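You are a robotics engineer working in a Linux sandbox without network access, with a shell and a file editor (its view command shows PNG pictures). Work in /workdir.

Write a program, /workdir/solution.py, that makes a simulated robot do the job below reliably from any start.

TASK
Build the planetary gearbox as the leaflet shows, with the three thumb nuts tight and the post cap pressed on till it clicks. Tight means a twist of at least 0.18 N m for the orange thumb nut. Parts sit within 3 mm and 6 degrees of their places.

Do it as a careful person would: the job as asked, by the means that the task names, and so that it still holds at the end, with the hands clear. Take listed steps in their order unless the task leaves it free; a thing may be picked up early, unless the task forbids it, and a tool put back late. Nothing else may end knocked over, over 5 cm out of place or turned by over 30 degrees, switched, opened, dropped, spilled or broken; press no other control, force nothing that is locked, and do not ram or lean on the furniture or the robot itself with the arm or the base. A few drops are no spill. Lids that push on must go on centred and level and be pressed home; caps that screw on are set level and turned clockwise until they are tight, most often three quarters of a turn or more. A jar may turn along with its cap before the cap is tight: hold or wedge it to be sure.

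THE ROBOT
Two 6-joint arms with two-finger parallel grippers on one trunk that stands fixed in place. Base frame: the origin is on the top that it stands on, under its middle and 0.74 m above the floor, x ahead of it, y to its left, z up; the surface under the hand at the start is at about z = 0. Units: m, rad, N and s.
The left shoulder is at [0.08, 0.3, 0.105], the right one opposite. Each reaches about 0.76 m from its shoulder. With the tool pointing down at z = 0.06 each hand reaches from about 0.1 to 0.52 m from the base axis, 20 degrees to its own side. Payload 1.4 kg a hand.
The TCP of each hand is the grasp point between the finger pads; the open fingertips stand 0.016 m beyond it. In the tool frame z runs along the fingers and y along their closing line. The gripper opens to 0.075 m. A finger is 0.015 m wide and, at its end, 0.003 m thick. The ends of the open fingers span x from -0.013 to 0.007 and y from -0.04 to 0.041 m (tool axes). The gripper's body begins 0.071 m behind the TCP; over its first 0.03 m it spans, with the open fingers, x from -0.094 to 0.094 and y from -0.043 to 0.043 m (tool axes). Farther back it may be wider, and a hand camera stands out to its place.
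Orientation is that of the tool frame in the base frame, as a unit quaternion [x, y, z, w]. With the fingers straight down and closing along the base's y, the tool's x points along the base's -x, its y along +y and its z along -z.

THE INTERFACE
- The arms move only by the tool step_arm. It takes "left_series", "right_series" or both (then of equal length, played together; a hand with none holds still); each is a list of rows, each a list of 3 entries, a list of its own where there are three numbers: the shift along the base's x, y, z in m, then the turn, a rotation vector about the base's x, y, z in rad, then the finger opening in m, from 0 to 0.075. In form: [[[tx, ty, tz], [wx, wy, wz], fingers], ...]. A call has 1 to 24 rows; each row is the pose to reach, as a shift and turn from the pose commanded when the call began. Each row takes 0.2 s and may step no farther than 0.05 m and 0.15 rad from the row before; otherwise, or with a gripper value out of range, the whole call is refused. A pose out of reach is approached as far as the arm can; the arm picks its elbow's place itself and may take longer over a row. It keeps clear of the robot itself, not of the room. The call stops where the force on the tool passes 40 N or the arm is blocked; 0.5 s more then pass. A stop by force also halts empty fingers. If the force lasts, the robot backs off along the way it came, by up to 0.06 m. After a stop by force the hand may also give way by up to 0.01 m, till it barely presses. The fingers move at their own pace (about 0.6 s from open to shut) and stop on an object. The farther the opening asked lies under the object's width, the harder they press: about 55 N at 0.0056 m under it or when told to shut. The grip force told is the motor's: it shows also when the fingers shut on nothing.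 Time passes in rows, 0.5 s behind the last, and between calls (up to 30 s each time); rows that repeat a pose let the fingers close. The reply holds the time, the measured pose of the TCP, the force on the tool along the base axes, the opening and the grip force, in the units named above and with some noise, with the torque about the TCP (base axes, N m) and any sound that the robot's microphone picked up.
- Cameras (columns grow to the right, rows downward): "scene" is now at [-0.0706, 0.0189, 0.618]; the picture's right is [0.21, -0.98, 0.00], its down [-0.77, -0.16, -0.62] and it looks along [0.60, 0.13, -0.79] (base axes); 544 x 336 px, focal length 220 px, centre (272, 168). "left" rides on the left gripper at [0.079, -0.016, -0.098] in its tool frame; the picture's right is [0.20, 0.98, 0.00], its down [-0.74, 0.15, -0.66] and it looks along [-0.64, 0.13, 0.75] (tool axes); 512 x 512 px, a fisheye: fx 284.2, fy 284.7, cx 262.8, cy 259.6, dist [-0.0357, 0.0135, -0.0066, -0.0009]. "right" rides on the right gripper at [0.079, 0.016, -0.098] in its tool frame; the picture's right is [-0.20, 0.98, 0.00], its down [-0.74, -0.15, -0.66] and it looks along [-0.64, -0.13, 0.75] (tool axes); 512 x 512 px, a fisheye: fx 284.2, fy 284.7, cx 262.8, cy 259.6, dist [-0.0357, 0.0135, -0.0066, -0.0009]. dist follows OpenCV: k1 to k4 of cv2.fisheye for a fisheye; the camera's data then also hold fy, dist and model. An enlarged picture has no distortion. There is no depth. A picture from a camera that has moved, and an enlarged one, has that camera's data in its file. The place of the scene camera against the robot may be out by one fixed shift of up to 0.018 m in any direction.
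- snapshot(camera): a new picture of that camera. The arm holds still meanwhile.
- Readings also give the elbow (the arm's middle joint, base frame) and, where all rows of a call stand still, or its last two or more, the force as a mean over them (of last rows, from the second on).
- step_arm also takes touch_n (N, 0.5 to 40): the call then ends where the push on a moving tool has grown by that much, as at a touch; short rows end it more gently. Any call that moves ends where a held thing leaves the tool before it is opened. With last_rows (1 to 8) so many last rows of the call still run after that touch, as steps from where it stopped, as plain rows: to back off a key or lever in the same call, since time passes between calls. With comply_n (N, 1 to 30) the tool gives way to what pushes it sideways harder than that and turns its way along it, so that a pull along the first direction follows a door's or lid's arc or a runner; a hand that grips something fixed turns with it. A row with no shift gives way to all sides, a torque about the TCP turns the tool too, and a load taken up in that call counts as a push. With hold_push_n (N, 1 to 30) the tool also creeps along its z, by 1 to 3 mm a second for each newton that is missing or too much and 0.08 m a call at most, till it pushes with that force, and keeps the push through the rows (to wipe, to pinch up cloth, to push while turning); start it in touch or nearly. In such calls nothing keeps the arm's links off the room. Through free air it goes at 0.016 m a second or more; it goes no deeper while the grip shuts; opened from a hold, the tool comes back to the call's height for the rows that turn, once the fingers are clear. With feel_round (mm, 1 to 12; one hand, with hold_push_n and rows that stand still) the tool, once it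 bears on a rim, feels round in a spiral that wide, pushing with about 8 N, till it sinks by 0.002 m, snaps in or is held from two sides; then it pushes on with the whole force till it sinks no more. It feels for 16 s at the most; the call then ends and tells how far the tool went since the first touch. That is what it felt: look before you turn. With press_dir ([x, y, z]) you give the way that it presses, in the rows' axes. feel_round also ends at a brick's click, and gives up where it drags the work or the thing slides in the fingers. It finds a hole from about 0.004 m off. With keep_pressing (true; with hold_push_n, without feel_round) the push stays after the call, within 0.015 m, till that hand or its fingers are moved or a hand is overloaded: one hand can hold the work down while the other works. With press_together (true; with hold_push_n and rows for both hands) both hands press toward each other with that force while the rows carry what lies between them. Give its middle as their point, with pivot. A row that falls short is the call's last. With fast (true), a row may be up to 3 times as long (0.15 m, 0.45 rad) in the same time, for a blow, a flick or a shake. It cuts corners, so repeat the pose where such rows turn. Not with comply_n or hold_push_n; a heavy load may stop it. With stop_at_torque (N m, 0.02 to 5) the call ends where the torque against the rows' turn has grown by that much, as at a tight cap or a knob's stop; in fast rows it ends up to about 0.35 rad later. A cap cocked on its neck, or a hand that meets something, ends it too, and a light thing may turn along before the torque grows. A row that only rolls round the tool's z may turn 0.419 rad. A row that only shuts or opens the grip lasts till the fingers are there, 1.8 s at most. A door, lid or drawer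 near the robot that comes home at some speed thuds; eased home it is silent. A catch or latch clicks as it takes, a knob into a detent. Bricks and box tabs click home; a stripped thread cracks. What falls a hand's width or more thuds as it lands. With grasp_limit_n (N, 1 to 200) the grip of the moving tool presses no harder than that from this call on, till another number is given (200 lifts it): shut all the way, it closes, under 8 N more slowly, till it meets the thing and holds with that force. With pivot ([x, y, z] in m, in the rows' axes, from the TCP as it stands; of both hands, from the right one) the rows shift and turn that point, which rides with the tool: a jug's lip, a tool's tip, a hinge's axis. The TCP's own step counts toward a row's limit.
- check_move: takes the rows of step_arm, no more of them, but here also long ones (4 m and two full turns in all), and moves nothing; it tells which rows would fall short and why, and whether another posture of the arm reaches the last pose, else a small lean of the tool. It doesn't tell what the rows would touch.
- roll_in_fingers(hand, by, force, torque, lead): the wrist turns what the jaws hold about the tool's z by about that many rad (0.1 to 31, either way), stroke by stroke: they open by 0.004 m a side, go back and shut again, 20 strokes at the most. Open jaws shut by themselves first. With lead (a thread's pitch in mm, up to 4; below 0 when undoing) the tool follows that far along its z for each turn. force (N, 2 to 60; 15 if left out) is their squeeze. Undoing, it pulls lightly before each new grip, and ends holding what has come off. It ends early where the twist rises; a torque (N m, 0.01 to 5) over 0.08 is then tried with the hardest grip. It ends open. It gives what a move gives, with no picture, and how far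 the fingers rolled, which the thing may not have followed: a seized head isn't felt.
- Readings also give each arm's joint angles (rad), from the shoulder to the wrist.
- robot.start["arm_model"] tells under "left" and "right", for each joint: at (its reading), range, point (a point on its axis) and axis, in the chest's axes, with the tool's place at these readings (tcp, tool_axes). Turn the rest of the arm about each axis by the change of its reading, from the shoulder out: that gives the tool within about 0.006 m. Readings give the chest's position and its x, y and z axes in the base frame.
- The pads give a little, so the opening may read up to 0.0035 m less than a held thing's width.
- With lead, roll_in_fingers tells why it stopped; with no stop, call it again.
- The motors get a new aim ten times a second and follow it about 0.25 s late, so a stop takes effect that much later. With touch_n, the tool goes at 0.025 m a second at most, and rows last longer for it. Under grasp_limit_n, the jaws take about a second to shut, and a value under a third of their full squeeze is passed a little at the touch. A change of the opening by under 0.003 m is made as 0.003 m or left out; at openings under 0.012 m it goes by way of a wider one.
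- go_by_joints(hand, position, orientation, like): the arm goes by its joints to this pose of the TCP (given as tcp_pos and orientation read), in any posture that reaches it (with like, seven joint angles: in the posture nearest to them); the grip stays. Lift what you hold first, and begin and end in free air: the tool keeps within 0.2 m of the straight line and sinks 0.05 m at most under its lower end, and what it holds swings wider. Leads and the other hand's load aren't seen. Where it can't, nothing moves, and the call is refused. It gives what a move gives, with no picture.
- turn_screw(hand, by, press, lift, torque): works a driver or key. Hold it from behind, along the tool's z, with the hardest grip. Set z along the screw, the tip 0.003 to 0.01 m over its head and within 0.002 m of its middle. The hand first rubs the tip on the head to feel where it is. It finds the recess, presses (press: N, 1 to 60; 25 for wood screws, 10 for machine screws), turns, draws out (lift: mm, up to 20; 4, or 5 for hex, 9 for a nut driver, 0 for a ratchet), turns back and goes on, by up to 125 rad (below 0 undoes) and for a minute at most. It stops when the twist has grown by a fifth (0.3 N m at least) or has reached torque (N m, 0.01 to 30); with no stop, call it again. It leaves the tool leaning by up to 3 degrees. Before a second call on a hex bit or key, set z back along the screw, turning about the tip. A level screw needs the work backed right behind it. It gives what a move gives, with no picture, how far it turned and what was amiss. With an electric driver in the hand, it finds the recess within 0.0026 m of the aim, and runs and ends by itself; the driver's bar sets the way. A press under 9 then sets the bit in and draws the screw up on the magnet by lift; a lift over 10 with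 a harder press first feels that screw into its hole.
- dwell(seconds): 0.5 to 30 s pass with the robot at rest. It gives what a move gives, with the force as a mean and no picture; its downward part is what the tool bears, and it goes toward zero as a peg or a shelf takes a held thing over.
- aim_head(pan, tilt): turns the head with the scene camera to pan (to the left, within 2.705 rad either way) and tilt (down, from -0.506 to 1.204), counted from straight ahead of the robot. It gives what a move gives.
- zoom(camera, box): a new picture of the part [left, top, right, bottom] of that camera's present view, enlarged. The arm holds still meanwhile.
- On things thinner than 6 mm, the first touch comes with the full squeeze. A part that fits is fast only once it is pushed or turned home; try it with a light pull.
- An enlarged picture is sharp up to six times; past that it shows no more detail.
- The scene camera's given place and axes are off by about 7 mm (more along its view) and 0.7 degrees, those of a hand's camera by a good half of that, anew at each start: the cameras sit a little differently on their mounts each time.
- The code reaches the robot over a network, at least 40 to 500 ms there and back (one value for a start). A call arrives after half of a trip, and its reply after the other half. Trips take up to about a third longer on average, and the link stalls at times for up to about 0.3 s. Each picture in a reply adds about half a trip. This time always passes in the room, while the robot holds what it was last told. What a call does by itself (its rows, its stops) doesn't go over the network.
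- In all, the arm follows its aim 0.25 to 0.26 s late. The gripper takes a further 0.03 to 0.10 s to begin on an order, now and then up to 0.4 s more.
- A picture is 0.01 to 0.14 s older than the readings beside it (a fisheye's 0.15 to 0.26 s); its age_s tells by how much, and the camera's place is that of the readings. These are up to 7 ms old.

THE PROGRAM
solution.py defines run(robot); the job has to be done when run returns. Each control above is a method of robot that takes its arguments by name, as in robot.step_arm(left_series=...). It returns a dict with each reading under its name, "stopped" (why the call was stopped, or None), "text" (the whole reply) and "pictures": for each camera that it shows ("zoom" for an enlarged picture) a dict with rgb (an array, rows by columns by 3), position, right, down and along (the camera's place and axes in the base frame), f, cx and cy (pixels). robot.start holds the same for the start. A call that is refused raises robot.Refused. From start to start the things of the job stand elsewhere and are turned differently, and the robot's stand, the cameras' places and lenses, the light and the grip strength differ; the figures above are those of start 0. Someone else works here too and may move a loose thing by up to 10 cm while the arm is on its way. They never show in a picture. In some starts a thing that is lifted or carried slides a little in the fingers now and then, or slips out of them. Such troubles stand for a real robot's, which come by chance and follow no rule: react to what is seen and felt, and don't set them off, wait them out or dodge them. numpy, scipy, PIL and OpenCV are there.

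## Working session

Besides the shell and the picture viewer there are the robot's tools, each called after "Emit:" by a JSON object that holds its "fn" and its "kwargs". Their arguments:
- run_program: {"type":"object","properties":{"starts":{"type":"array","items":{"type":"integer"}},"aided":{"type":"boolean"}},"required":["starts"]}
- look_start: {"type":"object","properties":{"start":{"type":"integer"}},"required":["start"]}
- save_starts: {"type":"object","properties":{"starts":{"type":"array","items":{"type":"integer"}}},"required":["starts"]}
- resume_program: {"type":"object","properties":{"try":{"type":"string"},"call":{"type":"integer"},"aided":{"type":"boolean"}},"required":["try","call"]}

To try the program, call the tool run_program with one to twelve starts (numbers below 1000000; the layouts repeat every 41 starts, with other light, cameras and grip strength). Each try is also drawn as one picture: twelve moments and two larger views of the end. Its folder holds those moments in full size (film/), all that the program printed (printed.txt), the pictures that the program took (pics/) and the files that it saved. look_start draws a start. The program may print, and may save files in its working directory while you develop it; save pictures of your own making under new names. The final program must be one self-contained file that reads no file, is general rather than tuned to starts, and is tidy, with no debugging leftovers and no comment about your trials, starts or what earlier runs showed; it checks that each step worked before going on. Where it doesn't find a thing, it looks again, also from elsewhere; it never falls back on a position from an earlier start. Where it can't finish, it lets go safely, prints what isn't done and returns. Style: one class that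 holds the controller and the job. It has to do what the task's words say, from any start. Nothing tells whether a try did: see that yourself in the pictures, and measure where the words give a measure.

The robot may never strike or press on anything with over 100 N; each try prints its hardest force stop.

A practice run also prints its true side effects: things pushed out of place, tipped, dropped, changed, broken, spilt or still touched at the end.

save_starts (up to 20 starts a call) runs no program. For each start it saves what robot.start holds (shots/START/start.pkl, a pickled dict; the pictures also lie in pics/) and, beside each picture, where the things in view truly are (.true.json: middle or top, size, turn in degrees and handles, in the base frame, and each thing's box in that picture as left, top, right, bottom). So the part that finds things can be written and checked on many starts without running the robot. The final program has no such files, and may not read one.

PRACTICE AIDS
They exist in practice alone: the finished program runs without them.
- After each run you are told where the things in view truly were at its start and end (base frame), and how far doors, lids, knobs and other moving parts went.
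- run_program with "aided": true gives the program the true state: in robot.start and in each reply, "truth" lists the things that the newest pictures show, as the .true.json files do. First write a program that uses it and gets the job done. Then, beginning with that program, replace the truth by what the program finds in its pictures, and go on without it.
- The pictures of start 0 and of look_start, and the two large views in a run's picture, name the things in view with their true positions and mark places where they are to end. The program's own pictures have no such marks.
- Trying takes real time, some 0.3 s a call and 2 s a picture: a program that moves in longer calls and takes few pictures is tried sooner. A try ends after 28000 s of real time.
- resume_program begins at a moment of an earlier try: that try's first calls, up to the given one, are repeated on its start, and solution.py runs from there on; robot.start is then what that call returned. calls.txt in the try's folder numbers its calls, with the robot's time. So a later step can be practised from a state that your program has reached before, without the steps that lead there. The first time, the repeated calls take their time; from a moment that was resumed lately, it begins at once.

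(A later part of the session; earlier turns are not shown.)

```bash
cd /workdir; cat src/i_kinds.py src/s_plan.py src/q_travel.py
```

```text
# ---------------------------------------------------------------- the kinds of parts and the leaflet's steps

FULL = 2 * np.pi
AROUND, BOTH_WAYS = np.arange(24) * FULL / 24, (0, np.pi)
GEARS = ('planet', 'sun')
TILTS = (0.15, 0.0, 0.3, 0.45, 0.6, -0.15, -0.3)
# Name, place on the base, height of the seat and height at which the part meets its pin; in mm.
STEPS = [('bearing', (0, 0), 10, POST_TOP), ('carrier', (0, 0), 19, POST_TOP), ('ring', (0, 0), 10, STUD_TOP),
         *[('planet', pin, 26.5, 19 + PIN_TOP) for pin in PINS], ('sun', (0, 0), 26.5, POST_TOP),
         ('cover', (0, 0), 58, STUD_TOP), *[('nut', stud, 66, STUD_TOP) for stud in STUDS],
         ('crank', (0, 0), 67.5, 76.5), ('cap', (0, 0), 79, POST_TOP)]


def grip_places():
    """For each kind: the spot between the pads, the hand's heading, the width, the fingertips' height and a cost."""
    def round_grips(width, floor):
        return [((0, 0), yaw, width, floor, 0) for yaw in AROUND]

    def across_arms(radius, phase, cost):
        return [(polar(radius, arm), arm + way, 16, 1.3, cost) for arm in THIRDS + phase for way in BOTH_WAYS]

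    return {
        'base': [], 'bearing': round_grips(30, 1.5), 'planet': round_grips(18, 15.5), 'sun': round_grips(23, 29),
        'nut': round_grips(25.5, 5.5), 'cap': round_grips(20, 3), 'cover': across_arms(32, 0, 0),
        'carrier': [(polar(-12, arm), arm + np.pi / 2 + way, 52, 1.3, 0) for arm in THIRDS for way in BOTH_WAYS]
        + across_arms(20, np.pi, 0.8),
        'ring': [(stud, at + way + yaw + np.pi / 2, 16.9, 31.5, 0.8 * abs(yaw)) for stud, at in zip(STUDS, THIRDS)
                 for way in BOTH_WAYS for yaw in np.linspace(-0.75, 0.75, 7)],
        'crank': [((0, 0), yaw + way, 31, 1.5, 0.3 * abs(yaw)) for yaw in np.linspace(-0.6, 0.6, 7) for way in BOTH_WAYS]}


def make_grip(spot, yaw, width, floor, cost, tilt):
    """A grip, with the tool's pose in the part's frame."""
    rotation, pinch = hand_pose((0, 0, 0), yaw, tilt)[:3, :3], np.array([0.5 + 5 * tilt, 0, 12])
    height = floor + 3.5 * np.cos(tilt) + ((7 if tilt > 0 else -4.5) - pinch[0]) * np.sin(tilt)
    return SimpleNamespace(tool=pose((np.r_[spot, height] - rotation @ pinch) * MM, rotation), width=width * MM,
                           cost=cost + 1.5 * abs(tilt - TILTS[0]) + 2 * max(-tilt, 0))


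def make_kinds():
    """What is known of each kind of part. Its outline repeats after one turn, and its details after another."""
    plain, third = ['plain', 'dark'], FULL / 3
    looks = {'base': (plain, 20, FULL / 4, FULL), 'bearing': (['red', *plain], 1, 0, 0),
             'carrier': (['yellow', 'plain'], 3, third, third), 'ring': (['blue'], 3, third, third),
             'planet': (plain, 7, 0, FULL / 12), 'sun': (['red'], 8, 0, FULL / 4), 'cover': (plain, 4, third, third),
             'nut': (['orange'], 4, 0, 0), 'crank': (['green'], 3, FULL, FULL), 'cap': (['dark'], 7, 0, 0)}
    trials = {name: [upright(0, 0, 0, yaw) for yaw in np.linspace(-0.08, 0.08, 9)] for name in ('carrier', 'ring', 'cover', 'crank')}
    trials['base'] = [upright(0, 9 * MM, 0, yaw + less) @ upright(0, -9 * MM)
                      for yaw in AROUND[::6] for less in np.linspace(-0.06, 0.06, 7)]
    for name, count in (('planet', 6), ('sun', 18), ('nut', 5)):
        trials[name] = [upright(0, 0, 0, np.radians(5 * step)) for step in range(count)]
    kinds, places = {}, grip_places()
    for name, shape in part_shapes().items():
        colours, thinnest, outline_period, period = looks[name]
        model = make_model(*shape)
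        kinds[name] = SimpleNamespace(
            name=name, model=model, colours=colours, thinnest=thinnest * MM, outline_period=outline_period,
            period=period, trials=trials.get(name, [np.eye(4)]), dots=thinned(model.skin, 1.4 * MM),
            area=model.voxels.any(0).sum() * model.cell ** 2, height=model.points[:, 2].max(),
            radius=np.linalg.norm(model.points[:, :2], axis=1).max(), pressed=name in ('bearing', 'cap'),
            standoff=THREAD * (name == 'nut'), wide=name in ('ring', 'cover'),
            grips=[make_grip(*place, tilt) for place in places[name] for tilt in TILTS])
    return kinds


def copies(kind, frame):
    """The poses in which a part looks just as it does in this one."""
    yaws = np.arange(0, FULL - 0.01, kind.period) if kind.period else AROUND
    return [frame @ upright(0, 0, 0, yaw) for yaw in yaws]


def copy_like(kind, frame, other):
    """The copy of a pose that is turned most like another pose."""
    yaw = yaw_of(inverse(frame) @ other)
    return frame @ upright(0, 0, 0, yaw - wrapped(yaw, kind.period) if kind.period else yaw)


def raised(frame, height):
    return pose(height * UP) @ frame


def apart(frame, other):
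    return np.linalg.norm(frame[:3, 3] - other[:3, 3])


PICK_SLACK, RELEASE_SLACK, PICK_LIFT, CLEAR_HEIGHT, RELAY_STRAIN = 0.012, 0.005, 0.06, 0.108, 2.0
STROKE_SLACK, NUT_SEAT, THREAD, PITCH, TIGHT_TWIST = 0.014, 0.066, 0.006, 0.001, 0.28
LIGHT_GRIP, FULL_GRIP, LIGHT_PUSH, FIRM_PUSH, GUARD_ZONE = 15, 200, 9, 33, 0.05

    # ------------------------------------------------------------ choosing grips

    def strain(self, arm, tool, opening, land, lift, least):
        """How awkward it is to bring the opened hand straight down by lift to a pose; infinite if it cannot be done."""
        postures = [angles_for(arm.shape, raised(tool, height), 0.05) for height in (0, lift)]
        if postures[0] is None or postures[1] is None:
            return np.inf
        room = room_in(land, apply(tool, hand_points(self.gripper, opening)))
        if room < least:
            return np.inf
        outer, own = np.min([self.gaps(arm, angles) for angles in postures], 0)
        if outer < 0.004 or own < -0.025:
            return np.inf
        joints = min(joint_room(arm.shape, angles) for angles in postures)
        tried = sum(np.linalg.norm(difference(tool, other) * (40, 40, 40, 3, 3, 3)) < 1 for other in self.spoilt)
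        shortfalls = np.clip([1 - room / (least + 3 * MM), 1 - outer / 0.035, 0.5 - own / 0.07, 1 - joints / 0.2], 0, 1)
        strain = 2.5 * np.sum(shortfalls ** 2) + 0.15 * abs(postures[0][5]) + 0.4 * abs(postures[0][4]) + 2 * tried
        return strain + (self.guard_strain(arm, tool, postures[1], opening) if own < GUARD_ZONE else 0)

    def guard_strain(self, arm, tool, above, opening):
        """Ask whether the robot lets the hand come down to a pose near its body, and with how much play."""
        shifts = [np.r_[polar(play, way), -play / 2, 0, 0, 0] for play in (3 * MM, 7 * MM) for way in AROUND[::4]]
        around = [angles_for(arm.shape, nudged(tool, shift), 0.0) for shift in shifts]
        outside = with_wrist_at(arm.shape, above, max(0.26, wrist_place(arm.shape, above)[0]), 0.33)
        if outside is None or any(angles is None for angles in around):
            return np.inf
        barred = self.barred(arm, [*np.linspace(arm.aim, outside, 6)[1:], above, *around], opening)
        return np.inf if barred[5:12].any() else 1.5 * barred[12:].any()

    def pick_strains(self, arm, part, frame, wanted=None):
        """The strain of each grip on a part that stands in this pose."""
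        land = relief(self.bodies(part) + self.fixtures() + [(part.kind.model, frame)], frame[:3, 3], 0.2, MM)
        return np.array([np.inf if wanted is not None and not wanted[number] else
                         self.strain(arm, frame @ grip.tool, grip.width + PICK_SLACK, land, PICK_LIFT, 2.5 * MM) + grip.cost
                         for number, grip in enumerate(part.kind.grips)])

    def seat_strains(self, arm, kind, seats):
        """The strain of each grip (rows) at some copies of a seat (columns)."""
        land, known = relief(self.bodies(self.threaded), seats[0][:3, 3], 0.2, MM), {}
        strains = np.zeros((len(kind.grips), len(seats)))
        for column, frame in enumerate(seats):
            for row, grip in enumerate(kind.grips):
                tool = frame @ grip.tool
                key = tuple(np.rint(tool[:3].ravel() * 2000).astype(int))
                if key not in known:
                    known[key] = self.strain(arm, tool, grip.width + RELEASE_SLACK, land, CLEAR_HEIGHT - frame[2, 3], MM)
                strains[row, column] = known[key]
        return strains

    def plan_move(self, part, seat):
        """An arm, a grip and a goal for a part: its seat, or a free spot from where it can be taken to its seat."""
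        kind, options = part.kind, []
        picks = {side: self.pick_strains(arm, part, part.pose) for side, arm in self.arms.items()}
        seats = {side: self.seat_strains(arm, kind, copies(kind, seat)) for side, arm in self.arms.items()}
        hurdle = {side: 1.5 * (arm.tint is None) + 0.3 * (side == 'right') for side, arm in self.arms.items()}
        for side, arm in self.arms.items():
            strains = picks[side][:, None] + seats[side]
            row, column = np.unravel_index(np.argmin(strains), strains.shape)
            options.append((strains[row, column] + hurdle[side], arm, kind.grips[row], copies(kind, seat)[column]))
        if min(option[0] for option in options) > RELAY_STRAIN + 1.5:
            for frame in self.free_spots(part):
                onward = min((self.pick_strains(arm, part, frame, seats[side].min(1) < np.inf) + seats[side].min(1)).min()
                             + hurdle[side] for side, arm in self.arms.items())
                for side, arm in self.arms.items() if onward < np.inf else ():
                    strains = picks[side] + self.pick_strains(arm, part, frame, picks[side] < np.inf)
                    options.append((0.6 * strains.min() + hurdle[side] + onward + RELAY_STRAIN, arm,
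                                    kind.grips[np.argmin(strains)], frame))
        strain, arm, grip, goal = min(options, key=lambda option: option[0])
        self.note('plan', kind.name, arm.side, strain, goal)
        if strain == np.inf:
            raise Setback('no hand can take the %s to its place' % kind.name)
        return arm, grip, goal

    def free_spots(self, part, count=16):
        """Some poses on the mat in which a part stands clear of all else."""
        mat, land = self.mat, relief(self.bodies(part) + self.fixtures(), (0.3, 0.15), 0.6, 3 * MM)
        frames = [upright(self.random.uniform(max(mat.near - 0.03, 0.15), mat.far - 0.06),
                          self.random.uniform(mat.right + 0.04, mat.left - 0.06), 0, self.random.uniform(0, FULL))
                  for _ in range(600)]
        rooms = [min(room_in(land, apply(frame, part.kind.dots[::9]) * (1, 1, 0)), 0.03) for frame in frames]
        merits = [room - 0.04 * abs(apart(frame, self.base.pose) - 0.16) - 0.03 * apart(frame, part.pose)
                  for room, frame in zip(rooms, frames)]
        return [frames[number] for number in np.argsort(merits)[::-1][:4 * count:4] if rooms[number] > 0.008]

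    # ------------------------------------------------------------ keeping clear

    def other_arm(self, arm):
        return self.arms['left' if arm.side == 'right' else 'right']

    def ready_arms(self):
        return [arm for arm in self.arms.values() if arm.tint is not None]

    def bodies(self, without=None):
        """Models and poses of the known things on the table."""
        parts = [self.base, *self.mounted, self.threaded, *self.loose]
        return [(part.kind.model, part.pose) for part in parts if part is not None and part is not without]

    def gaps(self, arm, angles, load=np.zeros((0, 4))):
        """About how far an arm in a posture is from the leaflet and the wall, and from the robot's own body."""
        upper, fore, hand = arm_balls(arm.shape, angles)
        hand = np.r_[hand, load]
        moving = np.r_[upper[-3:], fore, hand]
        x, y, z, radius = moving.T
        leaflet = (self.mat.far - x) * 0.94 + z * 0.34 - 0.7 * radius
        wall = self.mat.left + 0.105 - y - radius
        pole = np.hypot(x, y) - radius - np.interp(z, (0.03, 0.12), (0.06, 0.02))
        own = min(pole.min(), ball_gap(hand, upper), ball_gap(moving, self.other_arm(arm).parked_balls))
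        return min(leaflet.min(), wall.min()), own

    def barred(self, arm, postures, opening):
        """Which of a series of postures the robot would not go to, while the other arm parks."""
        other = self.other_arm(arm)
        parking = other.aim + np.outer(np.minimum(np.arange(1, len(postures) + 1) / 4, 1), PARKED - other.aim)
        reply = self.ask('check_move', **self.series(arm, postures, opening), **self.series(other, parking, OPEN))
        rows = re.findall(r'\d+', reply.get(arm.side + ' hand would fall short', '').split('(')[0])
        return np.isin(np.arange(len(postures)) + 1, np.array(rows, int))

    def travel(self, arm, goal):
        """Go to a posture by a way that keeps clear of everything."""
        if goal is not PARKED:
            self.park(self.other_arm(arm))
        points, load = hand_points(self.gripper, arm.width)[::3], np.zeros((0, 3))
        if arm.held is not None:
            load = thinned(apply(arm.held.in_hand, arm.held.kind.model.skin), 6 * MM)
            points, load = np.r_[points, load], thinned(load, 25 * MM)
        land = relief(self.bodies() + self.fixtures(), (0.25, 0.15), 0.7, 4 * MM)

        def gaps(angles):
            tool = true_tool(arm.shape, angles)
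            lowered = apply(tool, points) - 0.012 * UP
            balls = np.c_[apply(tool, load), np.full(len(load), 0.01)]
            return np.array([room_in(land, lowered), lowered[:, 2].min() + 0.01, *self.gaps(arm, angles, balls)])

        needed = np.minimum(np.minimum(gaps(arm.angles), gaps(goal)) - 0.002, 0.02)
        best = (-0.02, None)
        for way in self.ways(arm, goal):
            postures = list(map(along_path([arm.angles, *way, goal]), np.linspace(0.02, 0.98, 40)))
            least = np.min([gaps(angles) for angles in postures], 0)
            margin = np.min(least - needed)
            if margin > best[0] and not (least[3] < GUARD_ZONE and self.barred(arm, postures[1::2], arm.opening).any()):
                best = (margin, way)
            if best[0] >= 0:
                break
        if best[1] is None:
            raise Setback('there is no free way for the %s arm' % arm.side)
        self.swing(arm, *best[1], goal)

    def parked(self, arm):
        return np.abs(arm.angles - PARKED).max() < 0.1

    def park(self, arm):
        if not self.parked(arm):
            self.travel(arm, PARKED)

    def ways(self, arm, goal):
        """Lists of postures to go through, the shorter detours first."""
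        yield []
        ends = [arm.angles, goal]
        wrists = [wrist_place(arm.shape, angles) for angles in ends]
        for height, nearest, farthest in ((0.3, 0, 1), (0.33, 0.2, 0.33), (0.38, 0.2, 0.26), (0.42, 0.12, 0.16)):
            lifted = [with_wrist_at(arm.shape, angles, np.clip(out, nearest, farthest), np.clip(z, height, 0.42))
                      for angles, (out, z) in zip(ends, wrists)]
            if all(angles is not None for angles in lifted):
                yield from (lifted[:1], lifted[1:], [(lifted[0] + lifted[1]) / 2], lifted)

    def fixtures(self):
        """The plates under the arms and the pole, and the room that the other kit takes, as bodies."""
        plates = [(self.plate, upright(*arm.shape.foot[:2])) for arm in self.arms.values()]
        return plates + [(self.flange, np.eye(4)), (self.other_kit, upright(self.mat.far, self.mat.right))]

    # ------------------------------------------------------------ measuring the mat and the arms

    def find_mat(self):
        """Fold the arms away, turn the head to the mat and take its edges, on the safe side."""
        for arm in self.arms.values():
            out, height = wrist_place(arm.shape, arm.angles)
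            lifted = with_wrist_at(arm.shape, arm.angles, out - 0.08, height + 0.04)
            self.swing(arm, *([] if lifted is None else [lifted]), np.r_[arm.angles[0], -0.6, 1.6, 1.2, 0, 0], PARKED)
        for pan, tilt in ((0.4, 1.05), (0.1, 0.95), (0.7, 1.0)):
            self.ask('aim_head', pan=pan, tilt=tilt)
            picture = self.ask('snapshot', camera='scene')['pictures']['scene']
            tint = mat_tint(picture, camera_pose(picture))
            self.mat = None if tint is None else mat_edges([make_view(picture, camera_pose(picture))], tint)
            if self.mat is not None:
                self.mat.far, self.mat.left = self.mat.far - 0.03, self.mat.left - 0.02
                return
        raise Setback('the cutting mat is not to be seen')

    def lookouts(self, arm, spots, farthest, count=1500):
        """Free postures high over the table, and for each which of the spots its camera shows well."""
        postures, shown = [], []
        for _ in range(count):
            heading, out = self.random.uniform(-1.9, 1.9), self.random.uniform(0.19, 0.47)
            position = np.r_[arm.shape.foot[:2] + polar(out, heading), self.random.uniform(0.155, 0.2)]
            tool = hand_pose(position, heading + self.random.uniform(-1.8, 1.8), self.random.uniform(-0.1, 0.5))
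            tool = nudged(tool, np.r_[0, 0, 0, self.random.normal(0, 0.1, 3)])
            angles = angles_for(arm.shape, tool, 0.08)
            if angles is None or position[1] < self.mat.right - 0.03:
                continue
            seen = in_clear_view(apply(inverse(tool @ arm.shape.camera), spots), farthest)
            if seen.any() and min(self.gaps(arm, angles)) > 0.03:
                postures.append(angles)
                shown.append(seen)
        return np.reshape(postures, (-1, 6)), np.reshape(shown, (-1, len(spots)))

    def measuring_postures(self, arm, count):
        """A tour of unlike postures from which the hand's camera sees the mat well."""
        mat = self.mat
        postures, shown = self.lookouts(arm, table_spots(mat.near + 0.03, mat.far, mat.right + 0.03, mat.left), 0.4, 2000)
        postures, chosen = postures[shown.sum(1) >= 20], [USUAL_ANGLES]
        for _ in range(min(count, len(postures))):
            novelty = np.linalg.norm((postures[:, None] - chosen) * (1.5, 1, 1, 1, 1.5, 0.6), axis=2).min(1)
            chosen.append(postures[np.argmax(novelty)])
        tour, chosen = [arm.angles], chosen[1:]
        while chosen:
            tour.append(chosen.pop(np.argmin(np.linalg.norm((np.array(chosen) - tour[-1]) * JOINT_WEIGHT, axis=1))))
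        return tour[1:]

    def calibrate(self, arm):
        """Learn from pictures of the grid how an arm and its camera truly stand."""
        span, errors, taken = (self.mat.right + 0.03, self.mat.left + 0.07), np.zeros(len(ERROR_DOUBT)), []
        for _ in range(3):
            for angles in self.measuring_postures(arm, 12):
                with suppress(Setback):
                    self.travel(arm, angles)
                    self.rest()
                    taken.append(SimpleNamespace(picture=self.view(arm).picture, angles=arm.angles, seen=None))
            for askew in (True, False):
                for shot in taken:
                    if shot.seen is None:
                        shape = corrected(arm.nominal, errors)
                        shot.seen = camera_by_grid(shot.picture, true_tool(shape, shot.angles) @ shape.camera, span, askew)
                pairs = [(shot.angles, shot.seen) for shot in taken if shot.seen is not None]
                if pairs:
                    errors, miss = fit_errors(arm.nominal, pairs, errors)
            if len(pairs) >= 9 and miss < 1.2:
                break
        else:
            raise Setback('the %s arm could not be measured against the mat' % arm.side)
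        if self.grid_shift is None:
            self.grid_shift = errors[12:14].copy()
        errors[12:14] = wrapped(errors[12:14] - self.grid_shift, GRID_PITCH * GRID_BOLD)
        arm.shape = corrected(arm.nominal, errors)
        views = [make_view(shot.picture, true_tool(arm.shape, shot.angles) @ arm.shape.camera) for shot in taken]
        arm.tint = np.median([tint for tint in (mat_tint(view.picture, view.frame) for view in views) if tint is not None], 0)
        if arm.side == 'left':
            self.mat = mat_edges(views, arm.tint) or self.mat
```

```bash
cd /workdir; cat src/a_math.py src/b_shape.py src/c_parts.py src/d_fit.py
```

```text
import re
from contextlib import suppress
from itertools import product
from types import SimpleNamespace

import cv2
import numpy as np
from scipy.optimize import least_squares
from scipy.spatial.transform import Rotation

MM = 0.001
UP = np.array([0.0, 0.0, 1.0])


# ---------------------------------------------------------------- poses and cameras

def turn(vector):
    """Rotation matrix of a rotation vector."""
    return cv2.Rodrigues(np.asarray(vector, float).reshape(3, 1))[0]


def turn_vector(matrix):
    return Rotation.from_matrix(matrix[:3, :3]).as_rotvec()


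def pose(position=(0, 0, 0), rotation=None):
    result = np.eye(4)
    result[:3, 3] = position
    if rotation is not None:
        result[:3, :3] = rotation
    return result


def upright(x, y, z=0.0, yaw=0.0):
    return pose((x, y, z), turn((0, 0, yaw)))


def inverse(frame):
    return pose(-frame[:3, :3].T @ frame[:3, 3], frame[:3, :3].T)


def apply(frame, points):
    return np.asarray(points) @ frame[:3, :3].T + frame[:3, 3]


def nudged(frame, step):
    """The frame shifted by step[:3] and turned about its own origin by step[3:], in outer axes."""
    return pose(frame[:3, 3] + step[:3], turn(step[3:]) @ frame[:3, :3])


def difference(goal, frame):
    """The step that nudges frame onto goal."""
    return np.r_[goal[:3, 3] - frame[:3, 3], turn_vector(goal[:3, :3] @ frame[:3, :3].T)]


def yaw_of(frame):
    return np.arctan2(frame[1, 0] - frame[0, 1], frame[0, 0] + frame[1, 1])


def tilt_of(frame):
    return np.arccos(np.clip(frame[2, 2], -1, 1))


def wrapped(angle, period=2 * np.pi):
    return (angle + period / 2) % period - period / 2


def unit(vectors):
    return vectors / (np.linalg.norm(vectors, axis=-1, keepdims=True) + 1e-12)


def camera_pose(picture):
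    axes = np.array([picture['right'], picture['down'], picture['along']]).T
    return pose(picture['position'], Rotation.from_matrix(axes).as_matrix())


def project(picture, points):
    """Array coordinates (column, row) of points that are given in the camera's frame."""
    flat, depth = points[..., :2], points[..., 2:]
    centre = np.array([picture['cx'], picture['cy']]) - 0.5
    if picture.get('model') != 'fisheye':
        return picture['f'] * flat / np.maximum(depth, 1e-3) + centre
    radius = np.linalg.norm(flat, axis=-1, keepdims=True) + 1e-12
    angle = np.arctan2(radius, depth)
    bent = angle * np.polyval([*picture['dist'][::-1], 1], angle ** 2)
    return flat / radius * bent * [picture['f'], picture['fy']] + centre


def rays(picture, pixels):
    """Unit rays in the camera's frame through array coordinates."""
    flat = np.asarray(pixels, float) + 0.5 - [picture['cx'], picture['cy']]
    flat = flat / [picture['f'], picture.get('fy', picture['f'])]
    if picture.get('model') != 'fisheye':
        return unit(np.concatenate([flat, np.ones_like(flat[..., :1])], -1))
    bent = angle = np.linalg.norm(flat, axis=-1, keepdims=True) + 1e-12
    for _ in range(6):
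        angle = bent / np.polyval([*picture['dist'][::-1], 1], angle ** 2)
    return np.concatenate([flat / bent * np.sin(angle), np.cos(angle)], -1)


def sample(image, pixels):
    """Bilinear samples of an image at an array of (column, row) pairs."""
    grid = pixels.astype(np.float32).reshape(-1, 2)
    count = len(grid)
    grid = np.concatenate([grid, np.zeros((-count % 256 or 256, 2), np.float32)]).reshape(-1, 256, 2)
    values = cv2.remap(image, grid, None, cv2.INTER_LINEAR, borderMode=cv2.BORDER_REPLICATE)
    return values.reshape(-1, *image.shape[2:])[:count].reshape(*pixels.shape[:-1], *image.shape[2:])


# ---------------------------------------------------------------- solids
# A loft is a stack of closed outlines (levels by corners by x, y, z), from the bottom up, in mm.

def polar(radius, angle):
    return np.stack(np.broadcast_arrays(radius * np.cos(angle), radius * np.sin(angle)), -1)


def stacked(levels):
    return np.array([np.c_[outline, np.full(len(outline), z)] for outline, z in levels])


def prism(outline, bottom, top):
    return stacked([(outline, bottom), (outline, top)])


def turned(profile, at=(0, 0), sides=48):
    """A round loft from (radius, height) pairs."""
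    angles = np.arange(sides) * 2 * np.pi / sides
    return stacked([(polar(radius, angles) + at, z) for radius, z in profile])


def toothed(count, flank, phase=0.0):
    """Outline of a wheel whose teeth have the flank [(radius, half width), ...], from the inside out."""
    radii, halves = np.array(flank, float).T
    angles = np.arcsin(halves / radii)
    one = np.r_[-angles, angles[::-1]] + phase
    return np.concatenate([polar(np.r_[radii, radii[::-1]], one + k * 2 * np.pi / count) for k in range(count)])


def spoked(count, hub, half, end, length, phase=0.0):
    """Outline of a hub with flat spokes that end in discs."""
    root, neck = np.arcsin(half / hub), np.pi - np.arcsin(min(half / end, 1))
    if end <= half:
        neck = np.pi / 2
    spoke = np.concatenate([polar(end, np.linspace(-neck, neck, 21)) + (length, 0),
                            polar(hub, np.linspace(root, 2 * np.pi / count - root, 3 + 36 // count))])
    return np.concatenate([spoke @ turn((0, 0, phase + k * 2 * np.pi / count))[:2, :2].T for k in range(count)])


def boxed(left, right, near, far, corner=0.0):
    """Outline of a rectangle, with rounded corners if a radius is given."""
    middles = [(right - corner, far - corner), (left + corner, far - corner),
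               (left + corner, near + corner), (right - corner, near + corner)]
    steps = np.linspace(0, 1, 7 if corner else 1)
    return np.concatenate([polar(corner, (k + steps) * np.pi / 2) + middle for k, middle in enumerate(middles)])


def loft_edges(loft, sign):
    """Ends and the two face normals of all edges of a loft; sign is -1 for a hole."""
    onward = np.roll(loft, -1, axis=1)
    sides = sign * unit(np.cross(onward[1:] - loft[:-1], loft[1:] - onward[:-1]))
    cap = np.broadcast_to(UP, (1, *loft.shape[1:]))
    faces = np.concatenate([-cap, sides, cap])
    level = (loft, onward, faces[:-1], faces[1:])
    rising = (loft[:-1], loft[1:], sides, np.roll(sides, 1, axis=1))
    return [np.concatenate([a.reshape(-1, 3), b.reshape(-1, 3)]) for a, b in zip(level, rising)]


def make_model(solids, holes=(), spacing=0.7, cell=0.5):
    """Edge samples (for fitting), voxels (for sight lines) and skin points (for clearance), in m."""
    lofts = [(loft, 1) for loft in solids] + [(loft, -1) for loft in holes]
    start, end, first, second = map(np.concatenate, zip(*[loft_edges(*item) for item in lofts]))
    length = np.linalg.norm(end - start, axis=1)
    marks = np.arange(spacing / 2, length.sum(), spacing)
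    edge = np.searchsorted(np.cumsum(length), marks)
    share = (1 - (np.cumsum(length)[edge] - marks) / length[edge])[:, None]
    points = start[edge] * (1 - share) + end[edge] * share
    low = points.min(0) - 2 * cell
    size = np.ceil((points.max(0) - low) / cell).astype(int) + 3
    voxels = np.zeros(size[::-1], np.uint8)
    for loft, sign in lofts:
        heights = loft[:, 0, 2]
        for layer in range(size[2]):
            z = low[2] + layer * cell
            if heights[0] - (sign < 0) * cell <= z <= heights[-1] + (sign < 0) * cell:
                k = np.clip(np.searchsorted(heights, z), 1, len(heights) - 1)
                part = np.clip((z - heights[k - 1]) / (heights[k] - heights[k - 1] + 1e-9), 0, 1)
                outline = loft[k - 1, :, :2] * (1 - part) + loft[k, :, :2] * part
                corners = np.round((outline - low[:2]) / cell * 16).astype(np.int32)
                cv2.fillPoly(voxels[layer], [corners], int(sign > 0), shift=4)
    core = np.array([cv2.erode(layer, np.ones((3, 3), np.uint8)) for layer in voxels]) > 0
    inner = core & np.roll(core, 1, 0) & np.roll(core, -1, 0)
    skin = np.argwhere((voxels > 0) & ~inner)[:, ::-1] * cell + low
    return SimpleNamespace(
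        points=points * MM, along=unit(end - start)[edge], first=first[edge], second=second[edge],
        crease=np.sum(first * second, 1)[edge] < 0.88, voxels=core, low=low * MM, cell=cell * MM,
        high=(low + (size - 1) * cell) * MM, skin=thinned(skin * MM, 0.7 * MM))


def thinned(points, spacing):
    """One point of each cube of that size."""
    cubes = np.floor((points - points.min(0)) / spacing).astype(np.int64)
    return points[np.unique(cubes @ [1, 1 << 20, 1 << 40], return_index=True)[1]]


def filled(model, points):
    """Whether points in the model's frame lie in its material."""
    index = np.rint((points - model.low) / model.cell).astype(int)
    index = np.clip(index, 0, np.array(model.voxels.shape[::-1]) - 1)
    return model.voxels[index[..., 2], index[..., 1], index[..., 0]]


def hidden_by(model, points, eye):
    """Whether the model blocks the lines from points to the eye, all in the model's frame."""
    way = unit(eye - points)
    bounds = (np.stack([model.low, model.high])[:, None] - points) / np.where(np.abs(way) < 1e-9, 1e-9, way)
    enter = np.maximum(bounds.min(0).max(1), 1.2 * MM)
    leave = np.minimum(bounds.max(0).min(1), np.linalg.norm(eye - points, axis=1))
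    hidden = np.zeros(len(points), bool)
    stride = 2 * model.cell
    while True:
        todo = np.flatnonzero((enter < leave) & ~hidden)
        if not len(todo):
            return hidden
        steps = enter[todo, None] + stride * np.arange(16)
        hidden[todo] = filled(model, points[todo, None] + way[todo, None] * steps[..., None]).any(1)
        enter[todo] += 16 * stride



# ---------------------------------------------------------------- the parts of the kit (mm, standing upright)

THIRDS = np.radians([90, 210, 330])
STUDS, PINS = polar(62.2, THIRDS), polar(30.1, THIRDS + np.pi)
POST_TOP, STUD_TOP, PIN_TOP = 89.0, 78.0, 30.7


def rod(radius, bottom, top, chamfer=0.0, at=(0, 0)):
    tip = [(radius, top - chamfer), (radius - chamfer, top)] if chamfer else [(radius, top)]
    return turned([(radius, bottom), *tip], at, 24 if radius < 6 else 48 if radius < 20 else 96)


def gear(flank, bevelled, phase=0.0):
    middle, end = toothed(12, flank, phase), toothed(12, bevelled, phase)
    return stacked([(end, 0), (middle, 1.6), (middle, 12.4), (end, 14)])


def part_shapes():
    """The solids and the holes of each kind of part."""
    gaps = toothed(36, [(43.5, 2.9), (45.2, 2.35), (48.0, 1.25)])
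    wide_gaps = toothed(36, [(43.7, 3.15), (45.2, 2.9), (48.0, 1.8)])
    lobes = [toothed(14, [(12.2 - less, 2.3), (12.6 - less, 1.7), (12.95 - less, 0.6)]) for less in (0, 0.6)]
    return {
        'base': ([prism(boxed(-70.2, 70.2, -58.2, 76.2, 7.5), 0, 10), rod(4.8, 10, POST_TOP, 1.6),
                  *[rod(2.75, 10, STUD_TOP, 0.85, at) for at in STUDS]], []),
        'bearing': ([turned([(13.9, 0), (15, 1.1), (15, 7.9), (13.9, 9), (12.2, 9), (12.19, 8.7), (8.01, 8.7), (8, 9)])],
                    [turned([(5.95, 0), (5.05, 0.9), (5.05, 8.1), (5.95, 9)])]),
        'carrier': ([prism(spoked(3, 14, 8, 8, 30.1, -np.pi / 2), 0, 7.5),
                     *[rod(4, 7.5, PIN_TOP, 1.6, at) for at in PINS]], [rod(5.2, 0, 7.5)]),
        'ring': ([rod(56.2, 17.3, 30.7, 0.6), *[rod(8.45, 0, 48, 0.6, at) for at in STUDS]],
                 [stacked([(gaps, 17.3), (gaps, 29.3), (wide_gaps, 30.7)]),
                  *[rod(3.35, 0, 48, 0, at) for at in STUDS]]),
        'planet': ([gear([(12.4, 1.86), (14.55, 1.98), (17.05, 0.74)], [(11.9, 0.92), (14.55, 0.48), (15.8, 0.21)]),
                    rod(9.07, 14, 27, 0.63)], [turned([(4.3, 0), (4.3, 26.4), (4.9, 27)])]),
        'sun': ([gear([(12.2, 1.57), (14.1, 2.06), (17.05, 0.73)], [(11.7, 0.8), (14.1, 0.5), (15.85, 0.2)], np.pi / 12),
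                 rod(11.67, 14, 41, 0.7), prism(boxed(-8.1, 8.1, -8.1, 8.1), 41, 50)], [rod(5.1, 0, 50)]),
        'cover': ([prism(spoked(3, 21, 8, 9.5, 62.2, np.pi / 2), 0, 8)],
                  [rod(12.25, 0, 8), *[rod(3.45, 0, 8, 0, at) for at in STUDS]]),
        'nut': ([rod(6, 0, 5.5), stacked([(lobes[0], 5.5), (lobes[0], 15.4), (lobes[1], 16)]), rod(4.35, 15.99, 16.01)],
                [rod(3.3, 0, 16.01)]),
        'crank': ([prism(spoked(1, 15.5, 7, 7.5, 35), 0, 10), rod(7.5, 10, 36, 2, (35, 0))],
                  [prism(boxed(-8.45, 8.45, -8.45, 8.45), 0, 10)]),
        'cap': ([turned([(9.6, 0), (10, 0.4), (10, 9.2), (9.5, 10.15), (10, 11.1), (10, 13.5), (8.5, 15)])], []),
    }


# ---------------------------------------------------------------- the gripper (mm, tool frame)

def finger_shape(grown=0.0):
    """The finger on the side of +y, its pad at y = 0."""
    sections = [(-71, -94, 4, 25), (-57, -94, 4, 25), (-45, -61, 3.3, 21), (-28, -41.5, 2.4, 14),
                (-14, -29.5, 1.6, 8.3), (0, -18, 0.9, 5.7), (15.5 + grown, -4.5, 0, 3)]
    return stacked([(boxed(back - grown, 7 + grown, inner - grown, outer + grown), z)
                    for z, back, inner, outer in sections])


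def hull_points(model, fine, coarse):
    return np.concatenate([thinned(model.points, fine), thinned(model.skin, coarse)])


def make_gripper():
    """Points on a finger and on the rest of the hand, and both fingers a little enlarged, as they block the view."""
    finger = make_model([finger_shape()], cell=1.0)
    body = make_model([prism(boxed(-94, 8, -44, 44), -92, -63), prism(boxed(-15, 80, -24, 24), -128, -114),
                       prism(boxed(73, 107, -33, 33), -131, -96)], cell=2.0)
    grown = finger_shape(2.0)
    return SimpleNamespace(
        finger=hull_points(finger, 2.5 * MM, 6 * MM), body=hull_points(body, 7 * MM, 9 * MM),
        blockers=[make_model([loft], cell=1.0) for loft in (grown, grown[:, ::-1] * [1, -1, 1])])


def hand_points(gripper, opening):
    finger = gripper.finger + (0, opening / 2, 0)
    return np.concatenate([finger, finger * [1, -1, 1], gripper.body])

# ---------------------------------------------------------------- fitting a model to pictures
# A view is a picture with the pose of its camera; a body is a model with a pose.

def make_view(picture, frame):
    shades = np.sqrt(picture['rgb'].astype(np.float32) + 8)
    red, green, blue = cv2.split(shades)
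    tones = cv2.merge([(red + green + blue) / 3, 1.3 * (red - green), 1.3 * ((red + green) / 2 - blue)])
    return SimpleNamespace(picture=picture, frame=frame, tones=tones, size=np.array(tones.shape[1::-1]), blurs={})


def blurred(view, sigma):
    if sigma not in view.blurs:
        view.blurs[sigma] = cv2.GaussianBlur(view.tones, (0, 0), sigma)
    return view.blurs[sigma]


def pixels_of(view, points):
    return project(view.picture, apply(inverse(view.frame), points))


def in_view(view, points, margin=4):
    local = apply(inverse(view.frame), points)
    pixels = project(view.picture, local)
    return (local[..., 2] > 0.02) & np.all((pixels > margin) & (pixels < view.size - margin), -1)


def unhidden(view, points, bodies):
    free = np.ones(len(points), bool)
    for model, frame in bodies:
        back = inverse(frame)
        free[free] = ~hidden_by(model, apply(back, points[free]), apply(back, view.frame[:3, 3]))
    return free


def visible_edges(view, model, frame, others=(), most=900):
    """Indices of the model's edge samples that show in the view, and which of them lie on its outline."""
    sight = apply(inverse(frame), view.frame[:3, 3]) - model.points
    first, second = np.sum(model.first * sight, 1) > 0, np.sum(model.second * sight, 1) > 0
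    index = np.flatnonzero((first != second) | (model.crease & first))
    index = index[in_view(view, apply(frame, model.points[index]))]
    index = index[np.linspace(0, len(index) - 1, min(len(index), 2 * most)).astype(int)]
    lifted = model.points[index] + 0.3 * MM * unit(model.first[index] + model.second[index])
    index = index[unhidden(view, apply(frame, lifted), [(model, frame), *others])]
    index = index[np.linspace(0, len(index) - 1, min(len(index), most)).astype(int)]
    return index, first[index] != second[index]


def edge_lines(view, model, frame, index):
    """Points, pixels and unit normals in the picture of some edge samples."""
    points = apply(frame, model.points[index])
    pixels = pixels_of(view, points)
    along = unit(pixels_of(view, points + 0.1 * MM * model.along[index] @ frame[:3, :3].T) - pixels)
    return points, pixels, along[:, ::-1] * [1, -1]


def find_edges(view, pixels, normals, reach):
    """For each line, the offset along its normal to the likeliest edge within reach pixels, and its weight."""
    stride = max(1.0, reach / 6)
    image = blurred(view, round(0.8 * stride, 1))
    offsets = np.arange(-8, 9) * stride * 0.75
    across = pixels[:, None] + normals[:, None] * offsets[:, None]
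    aside = normals[:, None, ::-1] * [1, -1] * 1.5 * stride
    profile = sum(sample(image, across + k * aside) for k in (-1, 0, 1)) / 3
    slope = np.linalg.norm(profile[:, 2:] - profile[:, :-2], axis=2)
    before, middle, after = slope[:, :-2], slope[:, 1:-1], slope[:, 2:]
    shift = 0.5 * (after - before) / np.maximum(2 * middle - before - after, 1e-6)
    where = offsets[2:-2] + np.clip(shift, -0.5, 0.5) * stride * 0.75
    strength = ((middle >= before) & (middle > after)) * middle ** 2 / (middle ** 2 + 0.35 ** 2)
    best = np.argmax(strength * np.exp(-2 * (where / reach) ** 2), 1)
    rows = np.arange(len(pixels))
    return where[rows, best], strength[rows, best]


def slide(view, model, frames, others, reach, axes=np.eye(3)[:2]):
    """Try some poses at all shifts along two axes. Returns the pose that has the most edges on the picture's edges."""
    steps = np.arange(-reach, reach + 1e-6, max(0.6 * MM, reach / 20))
    shifts = np.stack(np.meshgrid(steps, steps), -1).reshape(-1, 2) @ axes
    middle = apply(frames[0], model.points.mean(0))
    moves = pixels_of(view, middle + shifts) - pixels_of(view, middle)
    sigma = round(float(np.clip(0.45 * np.linalg.norm(moves[1] - moves[0]), 1, 4)), 1)
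    x, y = (cv2.Sobel(blurred(view, sigma), -1, *order) * sigma / 4 for order in ((1, 0), (0, 1)))
    xx, xy, yy = (x * x).sum(2), (x * y).sum(2), (y * y).sum(2)
    field = cv2.merge([xx - yy, 2 * xy]) / (xx + yy + 0.3 ** 2)[..., None]
    best = (-np.inf, frames[0])
    for frame in frames:
        index, _ = visible_edges(view, model, frame, others, 260)
        if len(index) >= 10:
            _, pixels, normals = edge_lines(view, model, frame, index)
            doubled = polar(1, 2 * np.arctan2(normals[:, 1], normals[:, 0]))
            scores = np.einsum('spk,pk->s', sample(field, pixels + moves[:, None]), doubled) / (len(index) + 20)
            best = max(best, (scores.max(), pose(shifts[np.argmax(scores)]) @ frame), key=lambda option: option[0])
    return best


def fit_pose(views, model, frame, doubt, others=(), reaches=(12, 8, 5, 3, 2, 2), prior=None):
    """Refine a pose by the edges in the views. doubt holds the six deviations of the prior pose.

    Returns the pose and the share of the model's edges that the pictures confirm."""
    prior = frame if prior is None else prior
    firmness = 1 / np.maximum(np.asarray(doubt, float), 1e-6) ** 2
    confirmed = 0.0
    for stage, reach in enumerate(reaches):
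        if stage % 2 == 0:
            chosen = [visible_edges(view, model, frame, others) for view in views]
        for _ in range(2):
            matrix, vector = np.diag(firmness), firmness * difference(prior, frame)
            hits = []
            for view, (index, outline) in zip(views, chosen):
                if len(index) < 10:
                    continue
                points, pixels, normals = edge_lines(view, model, frame, index)
                offset, strength = find_edges(view, pixels, normals, reach)
                slopes = np.stack([np.sum((pixels_of(view, points + 1e-5 * axis) - pixels) * normals, 1) / 1e-5
                                   for axis in np.eye(3)], 1)
                jacobian = np.c_[slopes, np.cross(points - frame[:3, 3], slopes)]
                weight = strength * np.where(outline, 1, 0.6) / (1 + (offset / (0.35 * reach)) ** 2) ** 2
                weight = weight * 0.4 / reach ** 2
                matrix = matrix + jacobian.T @ (jacobian * weight[:, None])
                vector = vector + jacobian.T @ (weight * offset)
                hits.append(strength * (np.abs(offset) < 1.5))
            frame = nudged(frame, np.linalg.solve(matrix, vector))
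            confirmed = np.concatenate(hits).mean() if hits else 0.0
    return frame, confirmed
```

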